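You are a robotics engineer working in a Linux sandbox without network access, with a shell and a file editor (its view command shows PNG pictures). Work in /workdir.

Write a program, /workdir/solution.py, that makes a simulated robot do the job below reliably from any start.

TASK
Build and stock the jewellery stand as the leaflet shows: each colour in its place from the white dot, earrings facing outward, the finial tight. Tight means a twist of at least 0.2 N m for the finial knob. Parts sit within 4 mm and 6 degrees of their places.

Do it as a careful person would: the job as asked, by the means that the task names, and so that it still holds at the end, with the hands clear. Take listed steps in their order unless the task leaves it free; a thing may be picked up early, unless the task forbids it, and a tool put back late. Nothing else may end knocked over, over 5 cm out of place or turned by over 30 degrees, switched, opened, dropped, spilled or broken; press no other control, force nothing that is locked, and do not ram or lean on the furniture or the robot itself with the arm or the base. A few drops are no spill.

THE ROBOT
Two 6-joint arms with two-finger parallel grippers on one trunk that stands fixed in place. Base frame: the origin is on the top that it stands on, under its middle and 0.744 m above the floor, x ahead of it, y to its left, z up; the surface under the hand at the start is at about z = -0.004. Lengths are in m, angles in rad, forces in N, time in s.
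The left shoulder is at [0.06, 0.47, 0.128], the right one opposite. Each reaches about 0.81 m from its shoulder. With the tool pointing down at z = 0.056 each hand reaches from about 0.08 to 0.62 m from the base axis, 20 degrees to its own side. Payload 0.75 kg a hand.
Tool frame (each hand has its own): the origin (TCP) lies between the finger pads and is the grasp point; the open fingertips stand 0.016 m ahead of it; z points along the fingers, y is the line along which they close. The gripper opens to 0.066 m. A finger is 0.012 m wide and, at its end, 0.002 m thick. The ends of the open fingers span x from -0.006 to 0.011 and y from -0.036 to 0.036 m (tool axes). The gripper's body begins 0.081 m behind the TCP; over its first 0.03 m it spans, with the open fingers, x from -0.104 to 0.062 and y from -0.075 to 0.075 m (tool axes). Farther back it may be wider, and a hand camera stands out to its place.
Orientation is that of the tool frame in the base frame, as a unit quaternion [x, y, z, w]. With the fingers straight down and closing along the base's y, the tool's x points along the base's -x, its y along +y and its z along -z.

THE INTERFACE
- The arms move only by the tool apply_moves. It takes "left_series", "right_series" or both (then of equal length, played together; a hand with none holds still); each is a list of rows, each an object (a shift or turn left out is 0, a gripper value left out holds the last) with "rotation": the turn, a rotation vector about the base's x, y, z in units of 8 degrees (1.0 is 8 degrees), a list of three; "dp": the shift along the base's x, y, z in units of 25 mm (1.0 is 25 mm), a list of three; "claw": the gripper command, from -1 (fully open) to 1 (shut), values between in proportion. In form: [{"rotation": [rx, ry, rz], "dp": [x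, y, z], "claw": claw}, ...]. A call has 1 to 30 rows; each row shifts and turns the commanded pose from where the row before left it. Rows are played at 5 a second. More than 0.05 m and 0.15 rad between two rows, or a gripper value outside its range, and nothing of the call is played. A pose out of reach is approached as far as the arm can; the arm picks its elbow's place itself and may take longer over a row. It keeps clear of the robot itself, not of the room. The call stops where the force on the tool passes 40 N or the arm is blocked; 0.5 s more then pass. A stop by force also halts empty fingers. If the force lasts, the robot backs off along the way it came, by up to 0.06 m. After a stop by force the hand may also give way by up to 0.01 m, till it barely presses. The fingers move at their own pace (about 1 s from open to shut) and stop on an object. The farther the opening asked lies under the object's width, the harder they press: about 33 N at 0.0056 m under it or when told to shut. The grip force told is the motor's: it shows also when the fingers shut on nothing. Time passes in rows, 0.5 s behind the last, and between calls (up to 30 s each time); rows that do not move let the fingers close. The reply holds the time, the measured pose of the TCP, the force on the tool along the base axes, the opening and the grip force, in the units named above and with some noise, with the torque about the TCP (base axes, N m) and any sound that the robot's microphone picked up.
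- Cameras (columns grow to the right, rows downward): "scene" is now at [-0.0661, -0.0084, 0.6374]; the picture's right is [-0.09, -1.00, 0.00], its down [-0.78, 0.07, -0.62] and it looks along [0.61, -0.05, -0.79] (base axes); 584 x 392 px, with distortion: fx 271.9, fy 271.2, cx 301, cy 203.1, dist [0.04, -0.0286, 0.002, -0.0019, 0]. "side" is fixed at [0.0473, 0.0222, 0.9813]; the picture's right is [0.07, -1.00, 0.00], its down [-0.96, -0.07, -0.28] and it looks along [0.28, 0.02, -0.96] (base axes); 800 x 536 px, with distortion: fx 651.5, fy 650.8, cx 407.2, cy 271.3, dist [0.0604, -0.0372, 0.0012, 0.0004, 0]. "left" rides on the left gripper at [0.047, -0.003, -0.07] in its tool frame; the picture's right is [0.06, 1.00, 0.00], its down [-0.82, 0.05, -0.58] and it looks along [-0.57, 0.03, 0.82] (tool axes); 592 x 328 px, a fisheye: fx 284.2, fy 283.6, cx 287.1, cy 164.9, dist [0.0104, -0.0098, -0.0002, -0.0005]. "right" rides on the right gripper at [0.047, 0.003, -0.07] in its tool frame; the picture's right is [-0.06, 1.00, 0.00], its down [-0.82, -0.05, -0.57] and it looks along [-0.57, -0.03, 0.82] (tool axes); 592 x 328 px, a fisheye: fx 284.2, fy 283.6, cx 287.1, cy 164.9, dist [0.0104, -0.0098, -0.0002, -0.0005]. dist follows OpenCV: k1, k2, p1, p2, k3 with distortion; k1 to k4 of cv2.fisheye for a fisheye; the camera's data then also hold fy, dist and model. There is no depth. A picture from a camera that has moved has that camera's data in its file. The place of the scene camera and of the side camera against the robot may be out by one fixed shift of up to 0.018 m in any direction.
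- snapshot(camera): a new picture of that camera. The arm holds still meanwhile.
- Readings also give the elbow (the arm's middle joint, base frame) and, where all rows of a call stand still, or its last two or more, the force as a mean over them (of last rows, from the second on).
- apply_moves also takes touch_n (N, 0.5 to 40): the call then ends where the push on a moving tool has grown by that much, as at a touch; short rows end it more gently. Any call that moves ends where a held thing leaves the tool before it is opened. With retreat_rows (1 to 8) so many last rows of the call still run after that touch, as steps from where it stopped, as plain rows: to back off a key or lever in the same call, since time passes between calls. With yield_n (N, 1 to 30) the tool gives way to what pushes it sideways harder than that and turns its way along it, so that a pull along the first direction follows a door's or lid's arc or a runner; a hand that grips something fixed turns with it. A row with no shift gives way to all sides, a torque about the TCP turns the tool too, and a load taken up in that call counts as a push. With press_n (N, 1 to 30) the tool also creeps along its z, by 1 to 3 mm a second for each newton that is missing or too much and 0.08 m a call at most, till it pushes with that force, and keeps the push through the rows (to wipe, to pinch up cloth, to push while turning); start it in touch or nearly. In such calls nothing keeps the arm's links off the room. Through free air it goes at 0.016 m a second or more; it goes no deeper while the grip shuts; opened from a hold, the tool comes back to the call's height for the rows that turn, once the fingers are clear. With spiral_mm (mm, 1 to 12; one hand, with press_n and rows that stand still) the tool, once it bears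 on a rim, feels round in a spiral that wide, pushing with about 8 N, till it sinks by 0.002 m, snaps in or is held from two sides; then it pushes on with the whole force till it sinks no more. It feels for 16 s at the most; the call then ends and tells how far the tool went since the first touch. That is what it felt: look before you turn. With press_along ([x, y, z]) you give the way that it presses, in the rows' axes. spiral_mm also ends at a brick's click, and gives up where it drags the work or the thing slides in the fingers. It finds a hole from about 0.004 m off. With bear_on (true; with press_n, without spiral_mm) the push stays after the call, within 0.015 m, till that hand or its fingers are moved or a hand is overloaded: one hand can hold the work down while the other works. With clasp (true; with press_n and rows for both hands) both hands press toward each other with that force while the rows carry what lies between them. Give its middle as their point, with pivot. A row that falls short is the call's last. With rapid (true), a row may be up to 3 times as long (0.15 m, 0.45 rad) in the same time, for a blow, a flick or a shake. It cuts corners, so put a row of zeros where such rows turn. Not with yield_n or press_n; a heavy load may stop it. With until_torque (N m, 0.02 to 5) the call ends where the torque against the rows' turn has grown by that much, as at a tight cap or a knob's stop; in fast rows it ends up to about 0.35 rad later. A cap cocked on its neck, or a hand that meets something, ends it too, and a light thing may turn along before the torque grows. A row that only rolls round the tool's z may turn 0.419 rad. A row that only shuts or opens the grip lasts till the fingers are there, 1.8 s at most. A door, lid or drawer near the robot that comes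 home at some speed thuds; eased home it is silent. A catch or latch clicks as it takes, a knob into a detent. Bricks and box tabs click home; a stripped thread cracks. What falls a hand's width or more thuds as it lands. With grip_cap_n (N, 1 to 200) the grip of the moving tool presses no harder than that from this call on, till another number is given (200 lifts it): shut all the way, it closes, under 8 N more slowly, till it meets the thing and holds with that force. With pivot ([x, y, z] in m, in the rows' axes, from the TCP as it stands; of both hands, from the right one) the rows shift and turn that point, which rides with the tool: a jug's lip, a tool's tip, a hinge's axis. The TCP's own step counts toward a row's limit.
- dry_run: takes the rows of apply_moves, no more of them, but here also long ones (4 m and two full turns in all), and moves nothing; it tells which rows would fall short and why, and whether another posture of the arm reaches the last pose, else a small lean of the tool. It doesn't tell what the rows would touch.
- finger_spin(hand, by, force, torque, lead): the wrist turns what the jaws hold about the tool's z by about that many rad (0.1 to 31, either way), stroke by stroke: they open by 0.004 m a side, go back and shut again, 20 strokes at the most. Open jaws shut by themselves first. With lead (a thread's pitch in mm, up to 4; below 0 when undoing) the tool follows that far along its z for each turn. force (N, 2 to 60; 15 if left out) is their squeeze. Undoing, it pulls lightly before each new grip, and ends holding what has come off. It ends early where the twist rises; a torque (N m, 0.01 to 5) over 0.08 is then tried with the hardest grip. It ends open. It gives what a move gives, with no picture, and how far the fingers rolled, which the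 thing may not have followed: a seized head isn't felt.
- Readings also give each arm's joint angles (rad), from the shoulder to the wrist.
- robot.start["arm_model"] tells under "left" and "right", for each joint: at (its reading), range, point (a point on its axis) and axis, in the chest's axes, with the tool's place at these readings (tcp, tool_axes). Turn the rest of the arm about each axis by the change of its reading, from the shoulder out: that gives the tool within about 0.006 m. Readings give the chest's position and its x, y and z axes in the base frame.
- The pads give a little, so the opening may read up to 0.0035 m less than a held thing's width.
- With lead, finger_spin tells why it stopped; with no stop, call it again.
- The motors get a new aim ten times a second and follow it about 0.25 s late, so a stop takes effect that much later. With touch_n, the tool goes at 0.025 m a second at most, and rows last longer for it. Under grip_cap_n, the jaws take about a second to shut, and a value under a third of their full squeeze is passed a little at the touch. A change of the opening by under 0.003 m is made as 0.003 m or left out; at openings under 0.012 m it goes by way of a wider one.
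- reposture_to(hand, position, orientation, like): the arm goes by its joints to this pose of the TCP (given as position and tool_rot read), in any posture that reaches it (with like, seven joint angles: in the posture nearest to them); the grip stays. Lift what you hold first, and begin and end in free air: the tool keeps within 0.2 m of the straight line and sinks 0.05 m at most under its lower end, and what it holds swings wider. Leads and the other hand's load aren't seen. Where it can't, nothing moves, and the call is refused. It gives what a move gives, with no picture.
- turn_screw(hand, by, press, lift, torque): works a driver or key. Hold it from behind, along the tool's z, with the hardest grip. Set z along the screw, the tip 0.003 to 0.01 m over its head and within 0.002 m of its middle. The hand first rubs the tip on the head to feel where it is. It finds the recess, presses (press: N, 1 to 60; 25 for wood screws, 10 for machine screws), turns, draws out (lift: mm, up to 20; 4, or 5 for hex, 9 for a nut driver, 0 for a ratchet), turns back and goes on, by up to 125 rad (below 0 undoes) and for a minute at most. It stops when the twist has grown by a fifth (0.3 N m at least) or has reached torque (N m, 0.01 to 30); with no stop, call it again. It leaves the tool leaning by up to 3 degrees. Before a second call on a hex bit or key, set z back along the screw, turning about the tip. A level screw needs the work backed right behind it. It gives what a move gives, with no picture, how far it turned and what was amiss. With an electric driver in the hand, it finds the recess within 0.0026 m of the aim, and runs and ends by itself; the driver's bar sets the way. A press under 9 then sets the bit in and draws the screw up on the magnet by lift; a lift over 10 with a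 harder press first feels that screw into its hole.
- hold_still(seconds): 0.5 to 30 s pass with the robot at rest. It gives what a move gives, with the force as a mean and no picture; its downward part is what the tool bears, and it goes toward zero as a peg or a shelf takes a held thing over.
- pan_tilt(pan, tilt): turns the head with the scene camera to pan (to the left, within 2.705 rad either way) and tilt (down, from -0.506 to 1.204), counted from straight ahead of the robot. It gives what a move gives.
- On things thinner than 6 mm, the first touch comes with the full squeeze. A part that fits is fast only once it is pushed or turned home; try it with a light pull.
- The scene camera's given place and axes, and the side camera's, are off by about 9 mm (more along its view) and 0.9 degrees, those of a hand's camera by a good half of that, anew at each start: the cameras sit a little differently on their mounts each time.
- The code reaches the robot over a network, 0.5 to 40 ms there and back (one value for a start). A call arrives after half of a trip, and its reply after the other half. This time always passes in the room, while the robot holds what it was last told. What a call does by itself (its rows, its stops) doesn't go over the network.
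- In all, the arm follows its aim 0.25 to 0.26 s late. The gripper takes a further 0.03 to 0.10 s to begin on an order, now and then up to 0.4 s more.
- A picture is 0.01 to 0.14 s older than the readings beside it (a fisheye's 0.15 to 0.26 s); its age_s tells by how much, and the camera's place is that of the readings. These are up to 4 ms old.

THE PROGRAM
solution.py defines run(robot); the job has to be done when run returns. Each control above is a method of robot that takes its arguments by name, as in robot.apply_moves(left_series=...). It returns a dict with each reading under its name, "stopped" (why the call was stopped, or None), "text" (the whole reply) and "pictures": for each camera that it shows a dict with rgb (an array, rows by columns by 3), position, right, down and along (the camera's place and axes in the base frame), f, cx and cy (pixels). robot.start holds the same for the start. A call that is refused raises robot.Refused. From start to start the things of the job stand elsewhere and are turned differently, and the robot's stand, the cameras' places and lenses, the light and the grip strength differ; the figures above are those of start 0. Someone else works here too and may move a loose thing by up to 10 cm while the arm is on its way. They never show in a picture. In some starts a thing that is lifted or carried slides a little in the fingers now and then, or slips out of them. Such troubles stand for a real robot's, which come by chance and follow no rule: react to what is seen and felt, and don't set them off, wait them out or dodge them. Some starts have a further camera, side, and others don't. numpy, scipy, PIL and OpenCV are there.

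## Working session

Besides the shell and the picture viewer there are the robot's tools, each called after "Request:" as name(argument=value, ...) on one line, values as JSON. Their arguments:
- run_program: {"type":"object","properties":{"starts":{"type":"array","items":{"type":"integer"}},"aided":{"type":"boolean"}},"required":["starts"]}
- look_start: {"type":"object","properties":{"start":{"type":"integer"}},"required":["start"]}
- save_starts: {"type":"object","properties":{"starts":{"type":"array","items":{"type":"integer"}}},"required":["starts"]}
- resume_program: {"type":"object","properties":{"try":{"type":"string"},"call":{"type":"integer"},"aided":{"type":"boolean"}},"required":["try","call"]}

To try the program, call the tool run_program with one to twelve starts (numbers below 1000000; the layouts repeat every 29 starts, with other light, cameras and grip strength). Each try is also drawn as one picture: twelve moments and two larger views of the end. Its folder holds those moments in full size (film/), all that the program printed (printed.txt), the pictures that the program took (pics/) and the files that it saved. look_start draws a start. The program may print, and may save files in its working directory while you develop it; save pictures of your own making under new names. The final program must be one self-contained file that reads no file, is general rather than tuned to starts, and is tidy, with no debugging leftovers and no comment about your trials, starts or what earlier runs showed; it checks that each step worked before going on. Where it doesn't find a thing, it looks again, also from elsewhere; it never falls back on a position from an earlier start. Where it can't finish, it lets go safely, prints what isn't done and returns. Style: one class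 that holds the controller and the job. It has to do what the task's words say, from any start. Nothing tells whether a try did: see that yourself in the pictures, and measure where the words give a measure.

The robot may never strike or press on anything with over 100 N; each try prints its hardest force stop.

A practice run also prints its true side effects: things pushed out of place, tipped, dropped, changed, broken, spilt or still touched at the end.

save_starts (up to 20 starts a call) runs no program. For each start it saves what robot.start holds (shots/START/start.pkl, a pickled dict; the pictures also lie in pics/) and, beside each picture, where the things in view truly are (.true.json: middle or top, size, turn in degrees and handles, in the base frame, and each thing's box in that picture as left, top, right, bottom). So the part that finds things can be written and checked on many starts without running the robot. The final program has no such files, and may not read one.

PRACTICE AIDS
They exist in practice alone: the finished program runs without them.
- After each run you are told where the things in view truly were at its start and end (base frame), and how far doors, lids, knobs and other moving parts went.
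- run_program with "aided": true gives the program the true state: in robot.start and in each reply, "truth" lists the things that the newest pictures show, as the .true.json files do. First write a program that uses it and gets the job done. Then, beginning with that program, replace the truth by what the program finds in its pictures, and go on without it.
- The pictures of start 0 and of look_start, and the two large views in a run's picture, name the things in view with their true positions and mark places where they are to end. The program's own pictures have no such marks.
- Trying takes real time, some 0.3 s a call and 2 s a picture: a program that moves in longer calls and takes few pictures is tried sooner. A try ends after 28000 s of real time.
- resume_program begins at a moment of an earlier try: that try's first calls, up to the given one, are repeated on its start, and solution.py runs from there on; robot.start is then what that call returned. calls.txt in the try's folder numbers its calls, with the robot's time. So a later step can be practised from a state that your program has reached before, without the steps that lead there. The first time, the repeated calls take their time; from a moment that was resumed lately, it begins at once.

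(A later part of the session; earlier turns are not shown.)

```bash
cd /workdir && cat dev/src/3_vision.py dev/src/3z_job.py
```

```text
# Pictures. A view is a picture with its lens, its gradients and the mask of what it shows freely.

FINGER_EDGE = np.array([[-11.9, 2.85, -15], [-1.2, -0.1, 14.6], [9.2, -0.1, 14.6], [16.5, 19.3, -25]])
FINGER_HULL = np.vstack([FINGER_EDGE, [[-30, 6, -66], [-30, 26, -66], [25, 5, -43], [25, 26, -43], [26, 26, -68]]]) * MM


def project(view, X):
    """Pixels of points given in the camera's axes."""
    k = view.dist
    if view.fisheye:
        r = norm(X[..., :2]) + 1e-12
        t = np.arctan2(r, X[..., 2])
        s = np.minimum(t * t, 1.6)
        flat = X[..., :2] * (t * (1 + s * (k[0] + s * (k[1] + s * (k[2] + s * k[3])))) / r)[..., None]
    else:
        a, b = np.moveaxis(np.clip(X[..., :2] / np.maximum(X[..., 2:], 1e-6), -5, 5), -1, 0)
        s = np.minimum(a * a + b * b, 2.2)
        gain = 1 + s * (k[0] + s * (k[1] + s * k[4])) + 2 * k[2] * b + 2 * k[3] * a
        flat = np.stack([a * gain + k[3] * s, b * gain + k[2] * s], -1)
    return flat * view.focal + view.centre


def sample(image, pixels):
    flat = np.asarray(pixels, np.float32).reshape(-1, 2)
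    padded = np.vstack([flat, np.zeros((1024 - len(flat) % 1024, 2), np.float32)])
    values = cv2.remap(image, padded.reshape(-1, 1024, 2), None, cv2.INTER_LINEAR)
    return values.reshape((-1,) + image.shape[2:])[:len(flat)].reshape(pixels.shape[:-1] + image.shape[2:])


def camera_pose(picture):
    u, _, v = np.linalg.svd(np.stack([picture["right"], picture["down"], picture["along"]], 1))
    return frame(picture["position"], u @ v)


def make_view(picture):
    colour = cv2.GaussianBlur(np.asarray(picture["rgb"], np.float32), (0, 0), 0.6)
    free = np.zeros(colour.shape[:2], np.uint8)
    free[2:-2, 2:-2] = 255
    view = Record(fisheye=picture.get("model") == "fisheye", dist=picture.get("dist", [0] * 5),
                  focal=np.array([picture["f"], picture.get("fy", picture["f"])]),
                  centre=np.array([picture["cx"], picture["cy"]]), colour=colour, free=free,
                  du=cv2.Scharr(colour, -1, 1, 0) / 32, dv=cv2.Scharr(colour, -1, 0, 1) / 32)
    if view.fisheye:
        rows, columns = np.indices(free.shape)
        free[np.hypot(columns - view.centre[0], rows - view.centre[1]) > view.focal[0]] = 0
    return view


def silhouette(view, bodies):
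    """The mask of convex bodies, each given by its corners in the camera's axes."""
    mask, t = np.zeros_like(view.free), np.linspace(0, 0.5, 4)[:, None, None, None]
    for body in bodies:
        points = body * t + body[:, None] * (1 - t)
        points = points[unit(points)[..., 2] > 0.3]
        if len(points):
            cv2.fillConvexPoly(mask, cv2.convexHull(project(view, points).round().astype(np.int32)), 1)
    return mask


def grown(mask, margin):
    return cv2.dilate(mask, np.ones((2 * margin + 1,) * 2)) > 0


def tint(colours):
    """Two numbers for the hue and, with little weight, one for the brightness."""
    return np.log(np.add(colours, 8)) @ np.array([[1, 0, 0.07], [-1, 0.7, 0.07], [0, -0.7, 0.07]])


def standing_out(view, mask):
    """How well, from 0 to 1, a patch differs in colour from what lies round it."""
    free = view.free > 0
    inner, outer = tint(view.colour[free & (mask > 0)]), tint(view.colour[free & grown(mask, 5) & ~grown(mask, 2)])
    if min(len(inner), len(outer)) < 9:
        return 0
    inner, outer = (norm(pixels - np.median(outer, 0)) for pixels in (inner, outer))
    limit = 0.45 * np.percentile(inner, 70)
    return np.mean(inner > limit) * np.mean(outer < limit) ** 2


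def grain(view):
    """Edge directions as vectors of twice the angle, of about unit length where there is an edge."""
    uu, vv, uv = (np.einsum("ijk,ijk->ij", a, b) for a, b in ((view.du,) * 2, (view.dv,) * 2, (view.du, view.dv)))
    return np.dstack([uu - vv, 2 * uv]) * ((view.free > 0) / (uu + vv + 30))[..., None]


def trace(view, M, edges):
    """Pixels, normals and pixel lengths of edge samples for poses M in the camera's axes."""
    pixels = project(view, carry(M, edges[:, :3]))
    run = (project(view, carry(M, edges[:, :3] + 1e-5 * edges[:, 3:6])) - pixels) / 1e-5
    return pixels, unit(run)[..., ::-1] * [-1, 1], norm(run) * edges[:, 7]


def visible(form, M, screens=()):
    """The edges to be seen of a shape at M. Screens are (solids, pose) that may stand in the way.

    Creases have a weight of their own against marks and the outline."""
    eye = inverse(M)[:3, 3]
    edges = outline(form, eye)
    p = edges[:, :3] + abs(edges[:, 6:7]) * UP * 1.2 * MM
    edges[blocked(form.solids, p, unit(p - eye) * 5 * MM) & (edges[:, 6] == 0), 7] *= form.crease
    edges[blocked(form.solids, p, eye - p), 7] = 0
    for solids, pose in screens:
        A = inverse(pose) @ M
        edges[blocked(solids, carry(A, p), (eye - p) @ A[:3, :3].T), 7] = 0
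    return edges[edges[:, 7] > 0]


def nearest_edges(view, pixels, normals, polarity, reach):
    """For each sample, the offset along its normal of the likeliest edge, and that edge's strength."""
    offsets = np.arange(-reach - 1, reach + 1.01, 0.5)
    probes = pixels[:, None] + normals[:, None] * offsets[:, None]
    slope = sample(view.du, probes) * normals[:, None, :1] + sample(view.dv, probes) * normals[:, None, 1:]
    size = norm(slope) * (slope.sum(2) * polarity[:, None] >= 0)
    inner = size[:, 2:-2]
    merit = np.sqrt(inner) * (inner >= size[:, 1:-3]) * (inner > size[:, 3:-1])
    merit *= np.exp(-0.5 * (offsets[2:-2] / reach) ** 2)
    row, k = np.arange(len(size)), merit.argmax(1) + 2
    a, b, c = size[row, k - 2], size[row, k], size[row, k + 2]
    offset = offsets[k] + np.clip(0.5 * (a - c) / np.minimum(a - 2 * b + c, -1e-6), -0.5, 0.5)
    found = (merit.max(1) > 0) & (sample(view.free, probes[row, k]) == 255)
    return offset, found * b * b / (b * b + 25)


def agreement(directions, pixels, normals, length):
    """How well edge samples, in each of several placings, lie along a picture's edges."""
    wanted = np.c_[normals[:, 0] ** 2 - normals[:, 1] ** 2, 2 * normals.prod(1)] * length[:, None]
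    return np.tensordot(sample(directions, pixels), wanted) / length.sum()


def rough_fit(view, edges, M, root, rng):
    """Searches the likely poses M @ motion(root @ u) for the one whose edges lie best; gives u."""
    edges = edges[::1 + len(edges) // 110]
    pixels, normals, length = trace(view, M, edges)
    flow = (project(view, carry(M @ motion(root.T * 1e-3), edges[:, :3])) - pixels) / 1e-3
    across = (flow * normals).sum(2)
    power, axes = np.linalg.eigh(across * length @ across.T / length.sum())
    spread = np.sqrt(np.maximum(power, 1e-9))
    best = np.zeros((1, 6))
    for width, blur in ((np.inf, 2.5), (4, 1.5), (1.5, 0.8)):
        if spread.max() > blur:
            sigma = np.minimum(1.3, width / spread) * (spread > 0.5 * blur)
            count = int(np.clip(np.prod(1 + 3 * sigma * spread / blur), 600, 7000))
            tries = np.resize(best, (count, 6)) + rng.normal(size=(count, 6)) * sigma @ axes.T
            blurred = cv2.GaussianBlur(view.grain, (0, 0), blur)
            scores = agreement(blurred, pixels + np.tensordot(tries, flow, 1), normals, length)
            best = tries[np.argsort(0.003 * (tries ** 2).sum(1) - scores)[:int(2 * blur ** 2)]]
    return best[0]


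def fit(view, form, M, spread, screens, rng):
    """Fits a shape, expected at M with covariance spread, to a view.

    Gives the twist from M, its information, and the share of the expected edges that are there."""
    def shown(pose):
        edges = visible(form, pose, screens)
        return edges[sample(view.free, project(view, carry(pose, edges[:, :3]))) == 255]

    edges, root = shown(M), np.linalg.cholesky(spread)
    if len(edges) < 10:
        return Record(share=0, length=0, surprise=0, twist=np.zeros(6))
    u = rough_fit(view, edges, M, root, rng)
    for k, reach in enumerate((3, 2, 2, 1.5, 1.5)):
        poses = M @ motion((u + np.eye(7, 6, -1) * 1e-3) @ root.T)
        edges = shown(poses[0]) if k in (0, 2) else edges
        if len(edges) < 10:
            return Record(share=0, length=0, surprise=0, twist=np.zeros(6))
        pixels, normals, length = trace(view, poses[0], edges)
        offset, strength = nearest_edges(view, pixels, normals, edges[:, 6], reach)
        A = ((project(view, carry(poses[1:], edges[:, :3])) - pixels) * normals).sum(2) / 1e-3
        trust, step = strength * length * 4 / np.sqrt(length.sum() + 50), np.zeros(6)
        for width in (1, 0.6, 0.45):
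            weight = trust / (1 + ((offset - step @ A) / (width * reach)) ** 2) ** 2
            information = A * weight @ A.T
            step = np.linalg.solve(information + np.eye(6), A @ (weight * offset) - u)
        u = u + step
    there = strength * np.exp(-(offset - step @ A) ** 2)
    whiten = np.linalg.inv(root)
    return Record(twist=root @ u, information=whiten.T @ information @ whiten, surprise=norm(u),
                  share=there @ length / length.sum(), length=length.sum())


def table_grid(step):
    """Points over the part of the table that the arms can reach."""
    return np.mgrid[step / 2 - 0.05:0.7 + step / 2:step, step / 2 - 0.58:0.55 + step / 2:step, 0:1].reshape(3, -1).T


def spin(view, form, M):
    """The turn about its z that lays a round shape's holes best on dark patches."""
    marks, turns = form.edges[form.edges[:, 6] != 0], turn(2, np.linspace(-np.pi, np.pi, 60) / form.folds)
    pixels, normals, length = trace(view, M @ turns, marks)
    slope = sample(view.du, pixels).sum(2) * normals[..., 0] + sample(view.dv, pixels).sum(2) * normals[..., 1]
    return turns[(slope * length * (sample(view.free, pixels) > 0)).sum(1).argmax()]


def sweep(view, form, table, rest, period, far):
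    """Searches a whole view for a shape that rests on the table, whose pose in the camera's axes is given.

    Yields the likeliest poses on the table, best first, each with its covariance."""
    eye = inverse(table)[:3, 3]
    reach = norm(carry(rest, form.edges[:, :3])[:, :2]).max()
    blur = np.clip(0.06 * reach * view.focal[0] / eye[2], 0.7, 4)
    step, tile = 1.8 * blur * eye[2] / view.focal[0], 0.3 * eye[2]
    yaws = np.linspace(-period / 2, period / 2, int(0.7 * period * reach / step) + 1, endpoint=False)
    offsets = np.mgrid[-tile / 2:tile / 2:step, -tile / 2:tile / 2:step, 0:1].reshape(3, -1).T
    blurred, spots = cv2.GaussianBlur(view.grain, (0, 0), blur), np.zeros((0, 5))
    for centre in table_grid(tile):
        if norm(centre - eye) > far:
            continue
        shifts = offsets[sample(view.free, project(view, carry(table, centre + offsets))) > 0]
        scores = []
        for M in table @ frame(centre) @ turn(2, yaws) @ rest if len(shifts) else ():
            edges = visible(form, M)
            edges = edges[::1 + len(edges) // 60]
            pixels, normals, length = trace(view, M, edges)
            flow = (project(view, carry(M, edges[:, :3]) + 1e-4 * table[:3, :3].T[:, None]) - pixels) / 1e-4
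            scores.append(agreement(blurred, pixels + np.tensordot(shifts, flow, 1), normals, length))
        if scores:
            spots = np.vstack([spots, np.c_[centre + shifts, yaws[np.argmax(scores, 0)], np.max(scores, 0)]])
    while len(spots):
        spot = spots[spots[:, 4].argmax()]
        spots = spots[norm(spots[:, :3] - spot[:3]) > 3 * step]
        pose = frame(spot[:3]) @ turn(2, spot[3]) @ rest
        shifts = np.vstack([0.7 * step * np.eye(2, 3), 0.045 * eye[2] * (eye - spot[:3])]) @ pose[:3, :3]
        spread = np.diag([0.5 * MM] * 3 + [0.7 * DEG] * 3) ** 2
        spread[:3, :3] += shifts.T @ shifts
        spread[3:, 3:] += np.outer(rest[2, :3], rest[2, :3]) * (1.5 * step / reach) ** 2
        yield pose, spread
# The job, as the leaflet shows it. Angles count from the base's x, with the white dot at 270 degrees.

LARGE = {"leaflet": 1, "base": 1, "block": 1, "rack": 1, "tier": 1, "sign": 1, "post": 1}
SMALL = {"cone": 4, "ring": 4, "finial": 1}
NEAR = 0.33
CARD_STEPS = [{"green": 60, "blue": 120, "purple": 180}, {"yellow": 0, "orange": 300, "red": 240}]
RING_PLACES = {"yellow": 135, "red": 45, "teal": 315, "white": 225}
CARD_COLOURS = {"green": (75, 130, 50), "blue": (45, 85, 150), "purple": (105, 50, 130),
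                "yellow": (205, 165, 30), "orange": (210, 105, 25), "red": (175, 35, 35)}
RING_COLOURS = {"yellow": (215, 175, 65), "red": (180, 60, 45), "teal": (85, 120, 103), "white": (230, 215, 195)}
```

```bash
cd /workdir && cat dev/src/4_est.py dev/src/5_move.py
```

```text
class Unfinished(Exception):
    """A step could not be done."""


class StandBuilder:
    """The controller and the job."""

    def __init__(self, robot):
        self.robot, self.reading = robot, robot.start
        self.rng = np.random.default_rng(0)
        self.state, self.covariance = np.zeros(0), np.zeros((0, 0))
        self.size = self.new_states([0.035])
        self.state[self.size] = 0.97
        self.table = Record(parent=None, index=self.new_states([0.008]))
        self.head = Record(parent=None, index=self.new_states([0.01] * 6 + [1 * DEG] * 3))
        self.arms = [self.new_arm(name) for name in ("left", "right")]
        self.things, self.active = [], None
        self.cells = table_grid(0.01)
        self.suspicion = np.zeros(len(self.cells))
        self.new_thing("trunk", self.table, frame(), [0] * 6)
        self.new_thing("neck", self.table, turn(1, -11 * DEG), [0] * 6)
        for arm in self.arms:
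            self.new_thing("pedestal", self.table, frame(arm.shoulder[:3, 3] * [1, 1, 0]), [0] * 6)

    # What is known: the filter and what the cameras tell it.

    def new_states(self, sigma):
        index = len(self.state) + np.arange(len(sigma))
        self.state = np.pad(self.state, (0, len(sigma)))
        self.covariance = np.pad(self.covariance, (0, len(sigma)))
        self.covariance[index, index] = np.square(sigma)
        return index

    def new_arm(self, name):
        """An arm; its states are the joints' offsets, its own mount and its camera's mount."""
        model = self.reading["arm_model"][name]
        mirror = np.sign(model["axis"][0][2])
        sigma = np.r_[[1 * DEG] * 3, [2.2 * DEG] * 3, [4 * MM] * 3, [0.5 * DEG] * 3, [4 * MM] * 3, [0.5 * DEG] * 3]
        arm = Record(name=name, parent=None, index=self.new_states(sigma), held=None, lag=np.zeros(6), unsure=1,
                     signs=np.array([mirror, 1, 1, mirror, 1, mirror]), q=None, mount=None,
                     shoulder=frame(np.add(model["point"][1], self.reading["chest position"])))
        self.read(arm)
        arm.command, arm.gap = arm.q - droop(arm.q), arm.opening
        return arm

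    def read(self, arm):
        """Takes over the newest readings; the tool's position refines the coarser joint angles."""
        q = np.array(self.reading[arm.name + "_joint angles"])[JOINTS] * arm.signs
        tips = links(arm.shoulder, q + np.eye(7, 6, -1) * 1e-4)[-1][:, :3, 3]
        J = (tips[1:] - tips[0]) / 1e-4
        q += J @ np.linalg.solve(J.T @ J + 0.01 * np.eye(3), self.reading[arm.name + "_position"] - tips[0])
        if arm.q is not None:
            self.covariance[arm.index[:6], arm.index[:6]] += 0.001 ** 2 * abs(q - arm.q)
        arm.q, arm.opening = q, self.reading[arm.name + "_opening"]
        arm.force = np.array(self.reading.get(arm.name + "_mean force", self.reading[arm.name + "_wrist_force"]))

    @property
    def scale(self):
        return self.state[self.size[0]]

    def links(self, arm, q, state=None):
        """Where an arm's links truly are at the joint readings q."""
        x = (self.state if state is None else state)[..., arm.index]
        return links(arm.shoulder @ motion(x[..., 6:12]), q + x[..., :6])

    def joints(self, arm, pose):
        """The joint readings at which the tool truly has a pose."""
        x = self.state[arm.index]
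        return joints(inverse(arm.shoulder @ motion(x[6:12])) @ pose) - x[:6]

    def pose(self, thing, state=None):
        """Where a thing, the table or an arm's tool truly is."""
        x = (self.state if state is None else state)[..., thing.index]
        if thing is self.table:
            return frame(x * UP)
        if thing.parent is None:
            return self.links(thing, thing.q, state)[-1]
        return self.pose(thing.parent, state) @ thing.pivot @ motion(x) @ thing.offset

    def eye(self, view, state=None):
        """Where the camera of a view truly was."""
        x = (self.state if state is None else state)[..., view.owner.index]
        if view.owner is self.head:
            return frame(x[..., :3]) @ view.mount @ motion(x[..., 3:])
        return self.links(view.owner, view.q, state)[-1] @ view.mount @ motion(x[..., 12:18])

    def attach(self, thing, parent, pose, sigma, pivot=None):
        """From now on the thing rides on parent; it is at pose, give or take sigma (mm, degrees) about pivot."""
        pivot = frame(pose[:3, 3]) if pivot is None else pivot
        thing.parent, thing.pivot, thing.offset = parent, inverse(self.pose(parent)) @ pivot, inverse(pivot) @ pose
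        self.state[thing.index] = self.covariance[thing.index] = self.covariance[:, thing.index] = 0
        self.doubt(thing, sigma)

    def doubt(self, thing, sigma):
        self.covariance[thing.index, thing.index] += (np.array(sigma) * np.repeat([MM, DEG], 3)) ** 2

    def new_thing(self, kind, parent, pose, sigma):
        thing = Record(kind=kind, form=RESTS[kind][0][0], index=self.new_states([0] * 6), colour=None, evidence=0, seat=None)
        self.attach(thing, parent, pose, sigma)
        self.things.append(thing)
        return thing

    def snap(self, arm=None):
        """A new view from an arm's camera, or else from the head's."""
        name = arm.name if arm else "scene"
        picture = self.robot.snapshot(camera=name)["pictures"][name]
        view = make_view(picture)
        view.owner, view.mount = arm or self.head, camera_pose(picture)
        if arm:
            view.q, view.mount = arm.q, inverse(links(arm.shoulder, arm.q)[-1]) @ view.mount
            if arm.mount is None and not self.measure_fingers(view):
                return view
            arm.mount = view.mount @ motion(self.state[arm.index[12:18]])
            finger = FINGER_HULL + [0, arm.opening / 2, 0]
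            view.free[grown(silhouette(view, carry(inverse(arm.mount), [finger, finger * [1, -1, 1]])), 3)] = 0
        view.grain = grain(view)
        return view

    def measure_fingers(self, view):
        """The fingers in a hand camera's picture tell how the camera sits on its mount."""
        arm, edges = view.owner, []
        for side in (-1, 1):
            points = (FINGER_EDGE + [0, arm.opening / 2 / MM, 0]) * [1, side, 1]
            edges += [line(a, b, 1.5, -side) for a, b in zip(points, points[1:])]
        form = shape(9, 1, boxes=[(1, 1, -200, -199)], marks=edges)
        fingers = Record(kind="fingers", form=form, index=self.new_states([0] * 6))
        self.attach(fingers, arm, self.pose(arm), [0.25] * 6)
        view.grain = grain(view)
        return self.measure(view, fingers, 0.55).good

    def measure(self, view, thing, least=0.45):
        """Fits a thing to a view and, if enough of its edges are there, lets the filter learn from it."""
        index, link = [self.size, view.owner.index], thing
        while link:
            index, link = index + [link.index], link.parent
        index = np.unique(np.concatenate(index))
        states = np.tile(self.state, (len(index) + 1, 1))
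        states[1 + np.arange(len(index)), index] += 1e-5
        M = inverse(self.eye(view, states)) @ self.pose(thing, states)
        if thing.kind != "fingers":
            M[:, :3, 3] /= states[:, self.size]
        J = twist(inverse(M[0]) @ M[1:]) / 1e-5
        cross = self.covariance[:, index] @ J
        spread = J.T @ cross[index] + np.diag(np.repeat([0.1 * MM, 0.1 * DEG], 3) ** 2)
        found = fit(view, thing.form, M[0], spread, self.screens(view, thing), self.rng)
        found.good = found.share > least and found.surprise < 5
        if found.good:
            self.state += cross @ np.linalg.solve(spread, found.twist)
            gain = np.linalg.solve(np.eye(6) + found.information @ spread, found.information)
            self.covariance -= cross @ (gain + gain.T) @ cross.T / 2
        return found

    def as_seen(self, view, thing):
        """A thing's pose in a camera's axes, as if it had its nominal size."""
        M = inverse(self.eye(view)) @ self.pose(thing)
        M[:3, 3] /= self.scale
        return M

    def sized(self, pose):
        return frame(pose[..., :3, 3] * self.scale, pose[..., :3, :3])

    def screens(self, view, thing):
        """The things that may hide this one: their solids and their poses as seen."""
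        things = [thing] + [t for t in self.things if t is not thing]
        M = np.array([self.as_seen(view, t) for t in things])
        sizes = np.array([(t.form.radius, t.form.height / 2) for t in things])
        middles = M[:, :3, 3] + M[:, :3, 2] * sizes[:, 1:]
        widths = np.arcsin(np.minimum(norm(sizes) / norm(middles), 1))
        near = unit(middles) @ unit(middles[0]) > np.cos(widths + widths[0])
        return [(t.form.solids, A) for t, A, n in zip(things, M, near) if n and t is not thing]
    # Moving the arms.

    def balls(self, arm, q, gap):
        """Centres and radii of balls that cover an arm, and what it holds, at joint readings q."""
        _, upper, fore, _, _, tool = self.links(arm, q)
        finger = FINGER_BALLS + [0, gap / 2, 0, 0]
        hand = np.vstack([finger, finger * [1, -1, 1, 1], HAND_BALLS])
        if arm.held:
            edges = arm.held.form.edges
            points = carry(self.grip(arm), edges[::1 + len(edges) // 30, :3] * self.scale)
            hand = np.vstack([hand, np.c_[points, np.zeros(len(points))]])
        along = np.outer([0.05, 0.11, 0.17, 0.23, 0.29], UP)
        centres = [carry(tool, hand[:, :3]), carry(fore, along), carry(upper, along[2:])]
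        return np.concatenate(centres, -2), np.r_[hand[:, 3], [0.06] * 8]

    def room(self, arm, q, gap, ignore=(), floor=0.03, enough=0.04):
        """The free distance round an arm for each row of joint readings, up to enough."""
        centres, radii = self.balls(arm, q, gap)
        free = np.minimum(centres[..., 2] - radii - self.pose(self.table)[2, 3] - floor, enough)
        for thing in self.things:
            if thing is not arm.held and all(thing is not t for t in ignore):
                M, form = self.pose(thing), thing.form
                near = norm(centres - M[:3, 3] - M[:3, 2] * form.height / 2) - radii < \
                    np.hypot(form.radius, form.height / 2) + enough
                near[..., -3:] &= thing.kind != "pedestal"
                points = carry(inverse(M), centres[near]) / self.scale
                gaps = distance(form.solids, points) * self.scale - np.broadcast_to(radii, near.shape)[near]
                free[near] = np.minimum(free[near], gaps)
        other = self.other(arm)
        for centre, radius in list(zip(*self.balls(other, PARKED * other.signs, WIDEST)))[::-3]:
            free = np.minimum(free, norm(centres - centre) - radii - radius - 0.03)
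        return free.min(-1)

    def other(self, arm):
        return self.arms[arm is self.arms[0]]

    def grip(self, arm):
        """The pose of the held thing in the tool's axes."""
        return inverse(self.pose(arm)) @ self.pose(arm.held)

    def play(self, arm, commands, gap=None, **options):
        """Commands a list of joint angles, a row each. Tells whether the call ran to its end."""
        poses = links(arm.shoulder, np.vstack([arm.command, *commands]))[-1]
        shifts, turns = np.diff(poses[:, :3, 3], axis=0), twist(poses[1:] @ inverse(poses[:-1]))[:, 3:]
        rows = []
        for shift, rotation in zip(shifts.round(8), turns.round(8)):
            n = int(max(norm(shift) / 0.049, norm(rotation) / 0.148)) + 1
            rows += [{"dp": list(shift / n / 0.025), "rotation": list(rotation / n / (8 * DEG))} for _ in range(n)]
        if gap is not None:
            arm.gap, rows[0]["claw"] = gap, float(np.clip(1 - 2 * gap / WIDEST, -1, 1))
        for first in range(0, len(rows), 30):
            self.take(self.robot.apply_moves(**{arm.name + "_series": rows[first:first + 30]}, **options))
            if self.reading["stopped"] or "out of reach" in self.reading["text"]:
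                arm.command, arm.lag, arm.unsure = arm.q.copy(), np.zeros(6), 1
                return False
        arm.command = np.array(commands[-1])
        return True

    def take(self, reading):
        self.reading = reading
        for arm in self.arms:
            self.read(arm)

    def follow(self, arm, path, gap=None, free=True, **options):
        """Moves through a list of joint readings, allowing for the joints' droop and friction."""
        commands, last = [], arm.q
        for q in path:
            arm.lag, last = np.clip(arm.lag + (q - last) / 0.002, -1, 1), q
            commands.append(q - droop(q) + arm.lag * FRICTION_LAG)
        arrived = self.play(arm, commands + commands[-1:], gap, **options)
        if arrived and free:
            arm.command += arm.unsure * (arm.q - path[-1])
            arm.unsure = max(0.4, arm.unsure * 0.7)
        return arrived

    def straight(self, arm, start, goal, step):
        """Joint readings along a straight way of the tool between two poses."""
        move = twist(inverse(start) @ goal)
        count = int(max(norm(move[:3]), 0.15 * norm(move[3:])) / step) + 1
        return self.joints(arm, start @ motion(np.outer(np.arange(1, count + 1) / count, move)))

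    def slide(self, arm, goal, step=0.01, **options):
        """Moves the tool straight to a pose."""
        path = self.straight(arm, self.pose(arm), goal, step)
        if slack(path).min() < -0.1:
            raise Unfinished("the " + arm.name + " arm cannot reach")
        return self.follow(arm, path, **options)

    def spaced(self, arm, stops, step=0.04):
        """Joint angles along straight runs between stops, about step apart at the tool."""
        path = []
        for a, b in zip(stops, stops[1:]):
            poses = links(arm.shoulder, np.linspace(a, b, 7))[-1]
            moves = 6 * twist(inverse(poses[:-1]) @ poses[1:])
            count = max(norm(moves[:, :3]).max(), 0.29 * norm(moves[:, 3:]).max(), 0.2 * abs(b - a).max()) / step
            path += list(np.linspace(a, b, int(count) + 2)[1:])

    def travel(self, arm, goal, gap=None):
        """Goes through free air to the joint readings goal."""
        if self.active not in (None, arm):
            self.park()
        self.active, widest = arm, max(arm.gap, gap or 0)
        ends = np.array([arm.q, goal])
        tips, rooms = self.links(arm, ends)[-1][:, :3, 3], self.room(arm, ends, widest)
        for attempt in range(200):
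            detour = ends + self.rng.normal(size=(2, 6)) * 0.3 * (attempt > 6)
            detour[:, 1] -= 0.1 * (attempt % 7)
            stops = [ends[0], *np.clip(detour, LOWER, UPPER)[:2 * attempt], goal]
            path = self.spaced(arm, stops, 0.025)
            away = norm(self.links(arm, path)[-1][:, None, :3, 3] - tips)
            if (self.room(arm, path, widest) > np.minimum(0.035, (rooms - 0.004 + 0.15 * away).min(1))).all():
                break
        else:
            raise Unfinished("no free way for the " + arm.name + " arm")
        if not self.follow(arm, self.spaced(arm, stops), gap):
            raise Unfinished("the " + arm.name + " arm was stopped on its way")

    def park(self):
        """One arm works at a time; the other waits beside the table."""
        if self.active:
            self.travel(self.active, PARKED * self.active.signs)
        self.active = None

    def viewpoints(self, arm, point, distances):
        """Joint readings, clear of everything, from which a hand's camera sees a point beyond the fingers."""
        sight = arm.mount[:3, 3] + np.outer(distances, [-np.sin(0.33), 0, np.cos(0.33)])
        poses = frame(point) @ approaches(np.arange(-60, 61, 10))[:, :, None] @ frame(-sight)
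        q = self.joints(arm, poses.reshape(-1, 4, 4))
        q = q[slack(q) > 0.1]
        return q[self.room(arm, q, WIDEST) > 0.036]

    def look_at(self, point, distance, arms=None, whim=0.0):
        """Takes a hand's camera to a slanting view of a point. With whim it picks the place more freely."""
        options = []
        for arm in arms or self.arms:
            q = self.viewpoints(arm, point, distance * np.array([1, 1.2, 1.5]))
            rays = (self.links(arm, q)[-1] @ arm.mount)[:, :3, 3] - point
            cost = 4 * abs(np.arccos(unit(rays)[:, 2]) - 0.65) + 3 * norm(rays) / distance + 0.3 * norm(q - arm.q)
            cost += 0.1 / slack(q) + whim * self.rng.random(len(q)) + 3 * self.hidden(point + 0.12 * rays, rays)
            options += [(c, arm, joints) for c, joints in zip(cost, q)]
        if not options:
            raise Unfinished("no view of the place at %.2f, %.2f" % tuple(point[:2]))
        _, arm, q = min(options, key=lambda option: option[0])
        self.travel(arm, q, WIDEST)
        return self.snap(arm)

    def hidden(self, points, rays):
        """Which of the rays from these points are blocked by some thing."""
        result = np.zeros(len(rays), bool)
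        for thing in self.things:
            M = inverse(self.pose(thing)) / self.scale
            result |= blocked(thing.form.solids, carry(M, points), rays @ M[:3, :3].T)
        return result
```

```bash
cd /workdir && cat dev/src/6_find.py; cat dev/rec.py dev/util.py dev/d5.py dev/truth.py
```

```text
    # Finding the parts.

    def every(self, kind):
        return [thing for thing in self.things if thing.kind == kind]

    def the(self, kind):
        return max(self.every(kind), key=lambda thing: thing.evidence)

    def loose(self, kinds):
        return [thing for thing in self.things if thing.kind in kinds and thing.parent is self.table]

    def middle(self, thing):
        return carry(self.pose(thing), [UP * thing.form.height / 2 * self.scale])[0]

    def colours(self, view, M, points):
        """The tints at those points of a shape at M that the fingers leave free."""
        pixels = project(view, carry(M, points))
        return tint(sample(view.colour, pixels))[sample(view.free, pixels) == 255]

    def candidates(self, view, kind):
        """The places at which a view seems to show a kind of thing on the table."""
        table = self.as_seen(view, self.table)
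        eye = inverse(table)[:3, 3]
        for form, rest, period in RESTS[kind]:
            for pose, spread in islice(sweep(view, form, table, rest, period, NEAR if kind in SMALL else 2), 12):
                found = fit(view, form, table @ pose, spread, (), self.rng)
                if kind in ("base", "tier"):
                    pose = pose @ motion(found.twist)
                    pose = pose @ spin(view, form, table @ pose)
                    found = fit(view, form, table @ pose, spread / 9, (), self.rng)
                pose = pose @ motion(found.twist)
                M, ray = table @ pose, eye - pose[:3, 3]
                if found.share < 0.42 or found.length < 0.75 * trace(view, M, visible(form, M))[2].sum() \
                        or kind in SMALL and unit(ray)[2] > 0.96:
                    continue
                found.mask = body = silhouette(view, [carry(M, corners(solid)) for solid in form.solids])
                found.kind, found.form, found.colour = kind, form, None
                if kind == "ring":
                    rim = np.median(self.colours(view, M, RING_RIM), 0)
                    found.colour = min(RING_COLOURS, key=lambda name: norm(rim - tint(RING_COLOURS[name])))
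                    body = body & ~silhouette(view, [carry(M, RING_HOLE)])
                found.pose = frame(ray * (rest - pose)[2, 3] / ray[2]) @ pose
                found.so = 1 if kind == "leaflet" else standing_out(view, body)
                quality = found.share * (0.5 + 0.5 * found.so)
                found.evidence = (quality - 0.2) * np.sqrt(found.mask.sum())
                if quality > (0.35 if kind in SMALL else 0.25):
                    yield found

    def discover(self, view, kinds):
        """Searches a view for loose things of some kinds, and takes note of them. Gives those that it shows."""
        others = [t for t in self.things if t.kind not in kinds or t.parent is not self.table]
        taken = silhouette(view, [carry(self.as_seen(view, t), corners(s)) for t in others for s in t.form.solids])
        shown = []
        for found in sorted((f for kind in kinds for f in self.candidates(view, kind)), key=lambda f: -f.evidence):
            if taken[found.mask > 0].mean() < 0.4 and sum(t.kind == found.kind for t in shown) < kinds[found.kind]:
                taken |= found.mask
                shown.append(self.note(view, found))
        view.taken = taken
        return shown

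    def note(self, view, found):
        """Enters a find, unless the thing there is better known already."""
        pose = self.pose(self.table) @ self.sized(found.pose)
        middle = carry(pose, [UP * found.form.height / 2])[0]
        if found.kind in SMALL:
            same = [thing for thing in self.loose(SMALL) if norm((self.middle(thing) - middle)[:2]) < 0.022]
        else:
            same = self.loose([found.kind])
        thing = same[0] if same else self.new_thing(found.kind, self.table, pose, [0] * 6)
        if found.evidence > thing.evidence:
            twins = pose @ turn(2, np.arange(found.form.folds) * 2 * np.pi / found.form.folds)
            thing.kind, thing.form, thing.colour, thing.evidence = found.kind, found.form, found.colour, found.evidence
            aside = 3 if view.fisheye else 15
            if lean(pose) < 0.1:
                yaw = heading(twins[(twins[:, :, 0] @ self.pose(thing)[:, 0]).argmax(), :, 0])
                self.attach(thing, self.table, frame(pose[:3, 3]) @ turn(2, yaw), [aside, aside, 0.1, 0.1, 0.1, 3])
            else:
                self.attach(thing, self.table, pose, [aside, aside, 0.5, 1, 1, 4])
        if thing.kind != "leaflet":
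            self.measure(view, thing)
        return thing

    def overview(self, kinds):
        """Finds large things with the head's camera, and the spots where small ones may be."""
        self.park()
        for pan, tilt in ((0, 0.92), (0.4, 0.8), (-0.4, 0.8), (0.6, 1.15), (-0.6, 1.15)):
            self.take(self.robot.pan_tilt(pan=pan, tilt=tilt))
            view = self.snap()
            for thing in self.loose(kinds):
                thing.evidence = 0
            shown = [thing.kind for thing in self.discover(view, {kind: 1 for kind in kinds})]
            if pan == 0:
                hues = tint(view.colour) * [1, 1, 2]
                spots = norm(cv2.GaussianBlur(hues, (0, 0), 2) - cv2.GaussianBlur(hues, (0, 0), 6))
                spots[grown(view.taken, 5)] = 0.015
                self.suspicion = sample(spots, project(view, carry(self.as_seen(view, self.table), self.cells + UP * 0.01)))
                self.suspicion = np.clip(self.suspicion, 0.005, 0.05) / (1 + (norm(self.cells - [0.3, 0, 0]) / 0.4) ** 4)
            kinds = [kind for kind in kinds if kind not in shown]
            if not kinds:
                return
        if set(kinds) - {"block", "leaflet"}:
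            raise Unfinished("not found: " + ", ".join(kinds))

    def survey(self, point, arms=None, whim=0.0):
        """Looks for small things round a point from close by. Gives those that are seen."""
        cells = carry(self.pose(self.table), (self.cells + UP * 0.01) * self.scale)
        self.suspicion[norm((cells - point)[:, :2]) < 0.03] *= 0.2
        view = self.look_at(point, 0.19, arms, whim)
        rays = self.eye(view)[:3, 3] - cells
        inside = sample(cv2.erode(view.free, np.ones((35, 35))), project(view, carry(inverse(self.eye(view)), cells)))
        self.suspicion[(inside > 0) & (norm(rays) < NEAR - 0.04) & (unit(rays)[:, 2] < 0.94)] *= 0.2
        return self.discover(view, SMALL)

    def missing(self):
        colours = {ring.colour for ring in self.every("ring")}
        return [colour + " ring" for colour in RING_COLOURS if colour not in colours] + \
            [kind for kind in ("cone", "finial") if len(self.every(kind)) < SMALL[kind]]

    def search(self):
        """Looks at the likeliest spots until all small parts are known."""
        for _ in range(45):
            if not self.missing():
                return
            with suppress(Unfinished):
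                self.survey(self.cells[self.suspicion.argmax()] * self.scale + UP * 0.01, whim=0.5)
        raise Unfinished("not found: " + ", ".join(self.missing()))

    def calibrate(self, arm):
        """Learns an arm's errors by looking at the base in very different postures."""
        base, weights, views = self.the("base"), np.array([2, 1.5, 1.5, 1, 1, 0.6]), []
        for roll in (0.8, -0.8, 1.6, -1.6):
            self.snap(arm)
            if arm.mount is not None:
                break
            self.travel(arm, (PARKED + [0.4, 0.3, 0, 0, -0.3, roll]) * arm.signs, WIDEST)
        else:
            raise Unfinished("the " + arm.name + " camera does not show the fingers")
        q = self.viewpoints(arm, self.middle(base), [0.24, 0.3, 0.36])
        q = q[abs(q[:, 5]) < 2.3]
        stops = [q[norm((q - np.median(q, 0)) * weights).argmin()]]
        while len(stops) < 8:
            stops.append(q[norm((q[:, None] - stops) * weights).min(1).argmax()])
        while stops:
            self.travel(arm, stops.pop(0), WIDEST)
            view = self.snap(arm)
            if self.measure(view, base, 0.55).good:
                views.append(view)
            stops.sort(key=lambda stop: norm((stop - arm.q) * weights))
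        if len(views) < 5:
            raise Unfinished("the base is not where it was seen")
        self.find_dot(views)

    def find_dot(self, views):
        """Turns the base's axes so that the white dot lies where the leaflet has it."""
        base, turns = self.the("base"), turn(2, np.arange(6) * 60 * DEG)
        tints = [np.vstack([self.colours(view, self.as_seen(view, base) @ M, DOT) for view in views]) for M in turns]
        base.offset = base.offset @ turns[np.argmin([np.median(t @ [1, 1, -1]) if len(t) else 9 for t in tints])]

    def read_rack(self):
        """Finds the cards in the rack, their colours, and the side that their earrings hang on."""
        rack, flip, views = self.the("rack"), turn(2, np.pi), []
        cards = [self.new_thing("card", rack, self.pose(rack) @ slot, [0.7, 0.4, 0.3, 2, 1, 1])
                 for slot in self.sized(RACK_SLOTS)]
        heads, votes = [[] for _ in cards], np.zeros(len(cards))
        for attempt in range(10):
            view = self.look_at(self.middle(rack) + UP * 0.03, 0.24, whim=1 + attempt)
            if not self.measure(view, rack).good:
                raise Unfinished("the rack is not where it was seen")
            for k, card in enumerate(cards):
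                if self.measure(view, card).good:
                    M = self.as_seen(view, card)
                    facing, head = unit(M[:3, 3]) @ M[:3, 1], self.colours(view, M, CARD_HEAD)
                    lower = self.colours(view, M if facing > 0 else M @ flip, EARRINGS)
                    if len(head) and len(lower) and abs(facing) > 0.25:
                        heads[k].append(np.median(head, 0))
                        votes[k] += facing if np.mean(norm(lower[:, :2] - 0.1) < 0.22) > 0.3 else -facing
                        self.dbg.append((k, facing, np.mean(norm(lower[:, :2] - 0.1) < 0.22), heads[k][-1]))
            if abs(votes).min() > 0.6:
                break
        else:
            raise Unfinished("the cards cannot be made out")
        misfit = norm(np.array([np.median(head, 0) for head in heads])[:, None] - tint(list(CARD_COLOURS.values())))
        for card, vote, index in zip(cards, votes, linear_sum_assignment(misfit ** 2)[1]):
            card.colour, card.offset = list(CARD_COLOURS)[index], card.offset if vote > 0 else card.offset @ flip

    def prepare(self):
        for arm in self.arms:
            self.follow(arm, self.spaced(arm, [arm.q, arm.q - [0, 0.25, 0, 0, 0, 0], PARKED * arm.signs]), WIDEST)
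        self.overview(list(LARGE))
        for arm in self.arms:
            self.calibrate(arm)
        self.overview([kind for kind in LARGE if kind != "base"])
        self.search()
        self.read_rack()
from util import *
class Rec:
    """records readings and pictures"""
    def __init__(s,r): s.r=r; s.start=r.start; s.Refused=r.Refused; s.last=s.slim(r.start); s.shots=[]; s.log=[]; s.tag=''; s.truth=r.start.get('truth')
    def slim(s,d): return {k:v for k,v in d.items() if k not in('pictures','text','truth')}
    def snapshot(s,camera):
        r=s.r.snapshot(camera=camera); p=dict(r['pictures'][camera],cam=camera,tag=s.tag,read=s.last,truth=r.get('truth')); s.truth=r.get('truth')
        p['png']=cv2.imencode('.png',p.pop('rgb'))[1]; s.shots.append(p); return r
    def __getattr__(s,n):
        def f(**k):
            r=getattr(s.r,n)(**k); s.last=s.slim(r); return r
        return f
    def save(s): pickle.dump(dict(start=s.slim(s.start),shots=s.shots,log=s.log),open('data.pkl','wb'))
import pickle,core
from core import *
from lib0 import mont,plot,load
np.set_printoptions(precision=2,suppress=True,linewidth=200)
def tpose(t):
    return frame([t['centre'][0],t['centre'][1],t['foot_top_z'][0]])@turn(2,t['yaw']*DEG)
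def kind(t): return t['name'].split()[-1]
def rel(b,v,t):
    M=inverse(b.eye(v))@b.pose(t); M[:3,3]/=b.scale; return M
def draw(v,items,size=400,crop=True,pad=14):
    U=[];N=[]
    for M,E in items:
        p,n,_=trace(v,M,E[E[:,7]>0]); ok=sample(v.free,p)==255; U.append(p[ok]); N.append(n[ok])
    A=np.vstack(U); H,W=v.free.shape; a=np.array([0,0]); c=np.array([W,H])
    if crop and len(A): a=np.maximum(A.min(0)-pad,0).astype(int); c=np.minimum(A.max(0)+pad,c).astype(int)
    s=size/max(c-a); im=v.rgb if hasattr(v,'rgb') else v.colour.astype(np.uint8)
    im=im.copy(); im[cv2.morphologyEx(v.free,cv2.MORPH_GRADIENT,np.ones((2,2)))>0]=(255,0,255)
    im=cv2.resize(im[a[1]:c[1],a[0]:c[0]],None,fx=s,fy=s,interpolation=cv2.INTER_CUBIC)
    for P,Nn,col in zip(U,N,[(0,255,255),(0,255,0),(80,80,255),(255,255,255)]*9):
        for u,k in zip((P-a+.5)*s-.5,Nn):
            t=np.array([k[1],-k[0]])*min(1.5,.5*s); cv2.line(im,tuple(((u-t)*16).astype(int)),tuple(((u+t)*16).astype(int)),col,1,cv2.LINE_AA,4)
    return np.ascontiguousarray(im[::-1,::-1] if v.fisheye else im)
class Replay:
    def __init__(s,d): s.start=d['start']
    def snapshot(s,camera): return dict(pictures={camera:s.p})
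def replay_view(b,p):
    b.robot.p=p; b.reading=p['read']; arm=[a for a in b.arms if a.name==p['cam']]
    for a in b.arms: b.read(a)
    v=b.snap(*arm); v.rgb=p['rgb']; return v
LINK_MASS = np.array([0, 0.79, 0.32, 0.41, 0.115, 0.6])
LINK_CENTRE = np.array([[0, 0, 0], [0, 0, 208], [0, 0, 105], [0, 0, -48], [0, 0, 45], [-22, 0, -100]]) * MM
GIVE = np.array([0, 0.04, 0.15, 0.5, 0.35, 0]) * DEG
def weight_torque(shoulder, q):
    F = np.array(links(shoulder, q))
    centres = carry(F, LINK_CENTRE[:, None])[:, 0]
    return np.array([F[j, :3, AXES[j]] @ np.cross(LINK_MASS[j:] @ (centres[j:] - F[j, :3, 3]), -9.81 * UP)
                     for j in range(6)])
AXES=[2,1,1,2,1,2]
from util import *
from truth import things
import glob,time,sys
def loadrun(f):
    d=pickle.load(open(f,'rb'))
    for p in d['shots']: p['rgb']=cv2.imdecode(p['png'],1)
    return d
class B(StandBuilder):
    def note(s,v,f): print('%s %d %d;'%(f.kind[:2],f.share*100,f.so*100),end=' '); return super().note(v,f)
if __name__=='__main__':
  ims=[]
  for f in sorted(glob.glob('/workdir/runs/01[12]*/data.pkl')):
    n=int(f.split('start')[1].split('/')[0]); d=loadrun(f); b=B(Replay(d)); t0=time.time()
    v=replay_view(b,d['shots'][0]); S=b.discover(v,LARGE); print(n,'%.1f'%(time.time()-t0))
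    ims.append(draw(v,[(b.as_seen(v,t),visible(t.form,b.as_seen(v,t))) for t in S],400,False))
  mont(ims,'/tmp/v/b.png',4)
import json,glob
def things(s):
    out={}
    for f in glob.glob(f'/workdir/shots/{s}/pics/*.true.json'):
        for t in json.load(open(f))['things']:
            k=(t['name'],tuple(t.get('centre',t.get('top',[]))))
            out[k]={a:b for a,b in t.items() if a!='box'}
    return sorted(out.values(),key=lambda t:t['name'])
```

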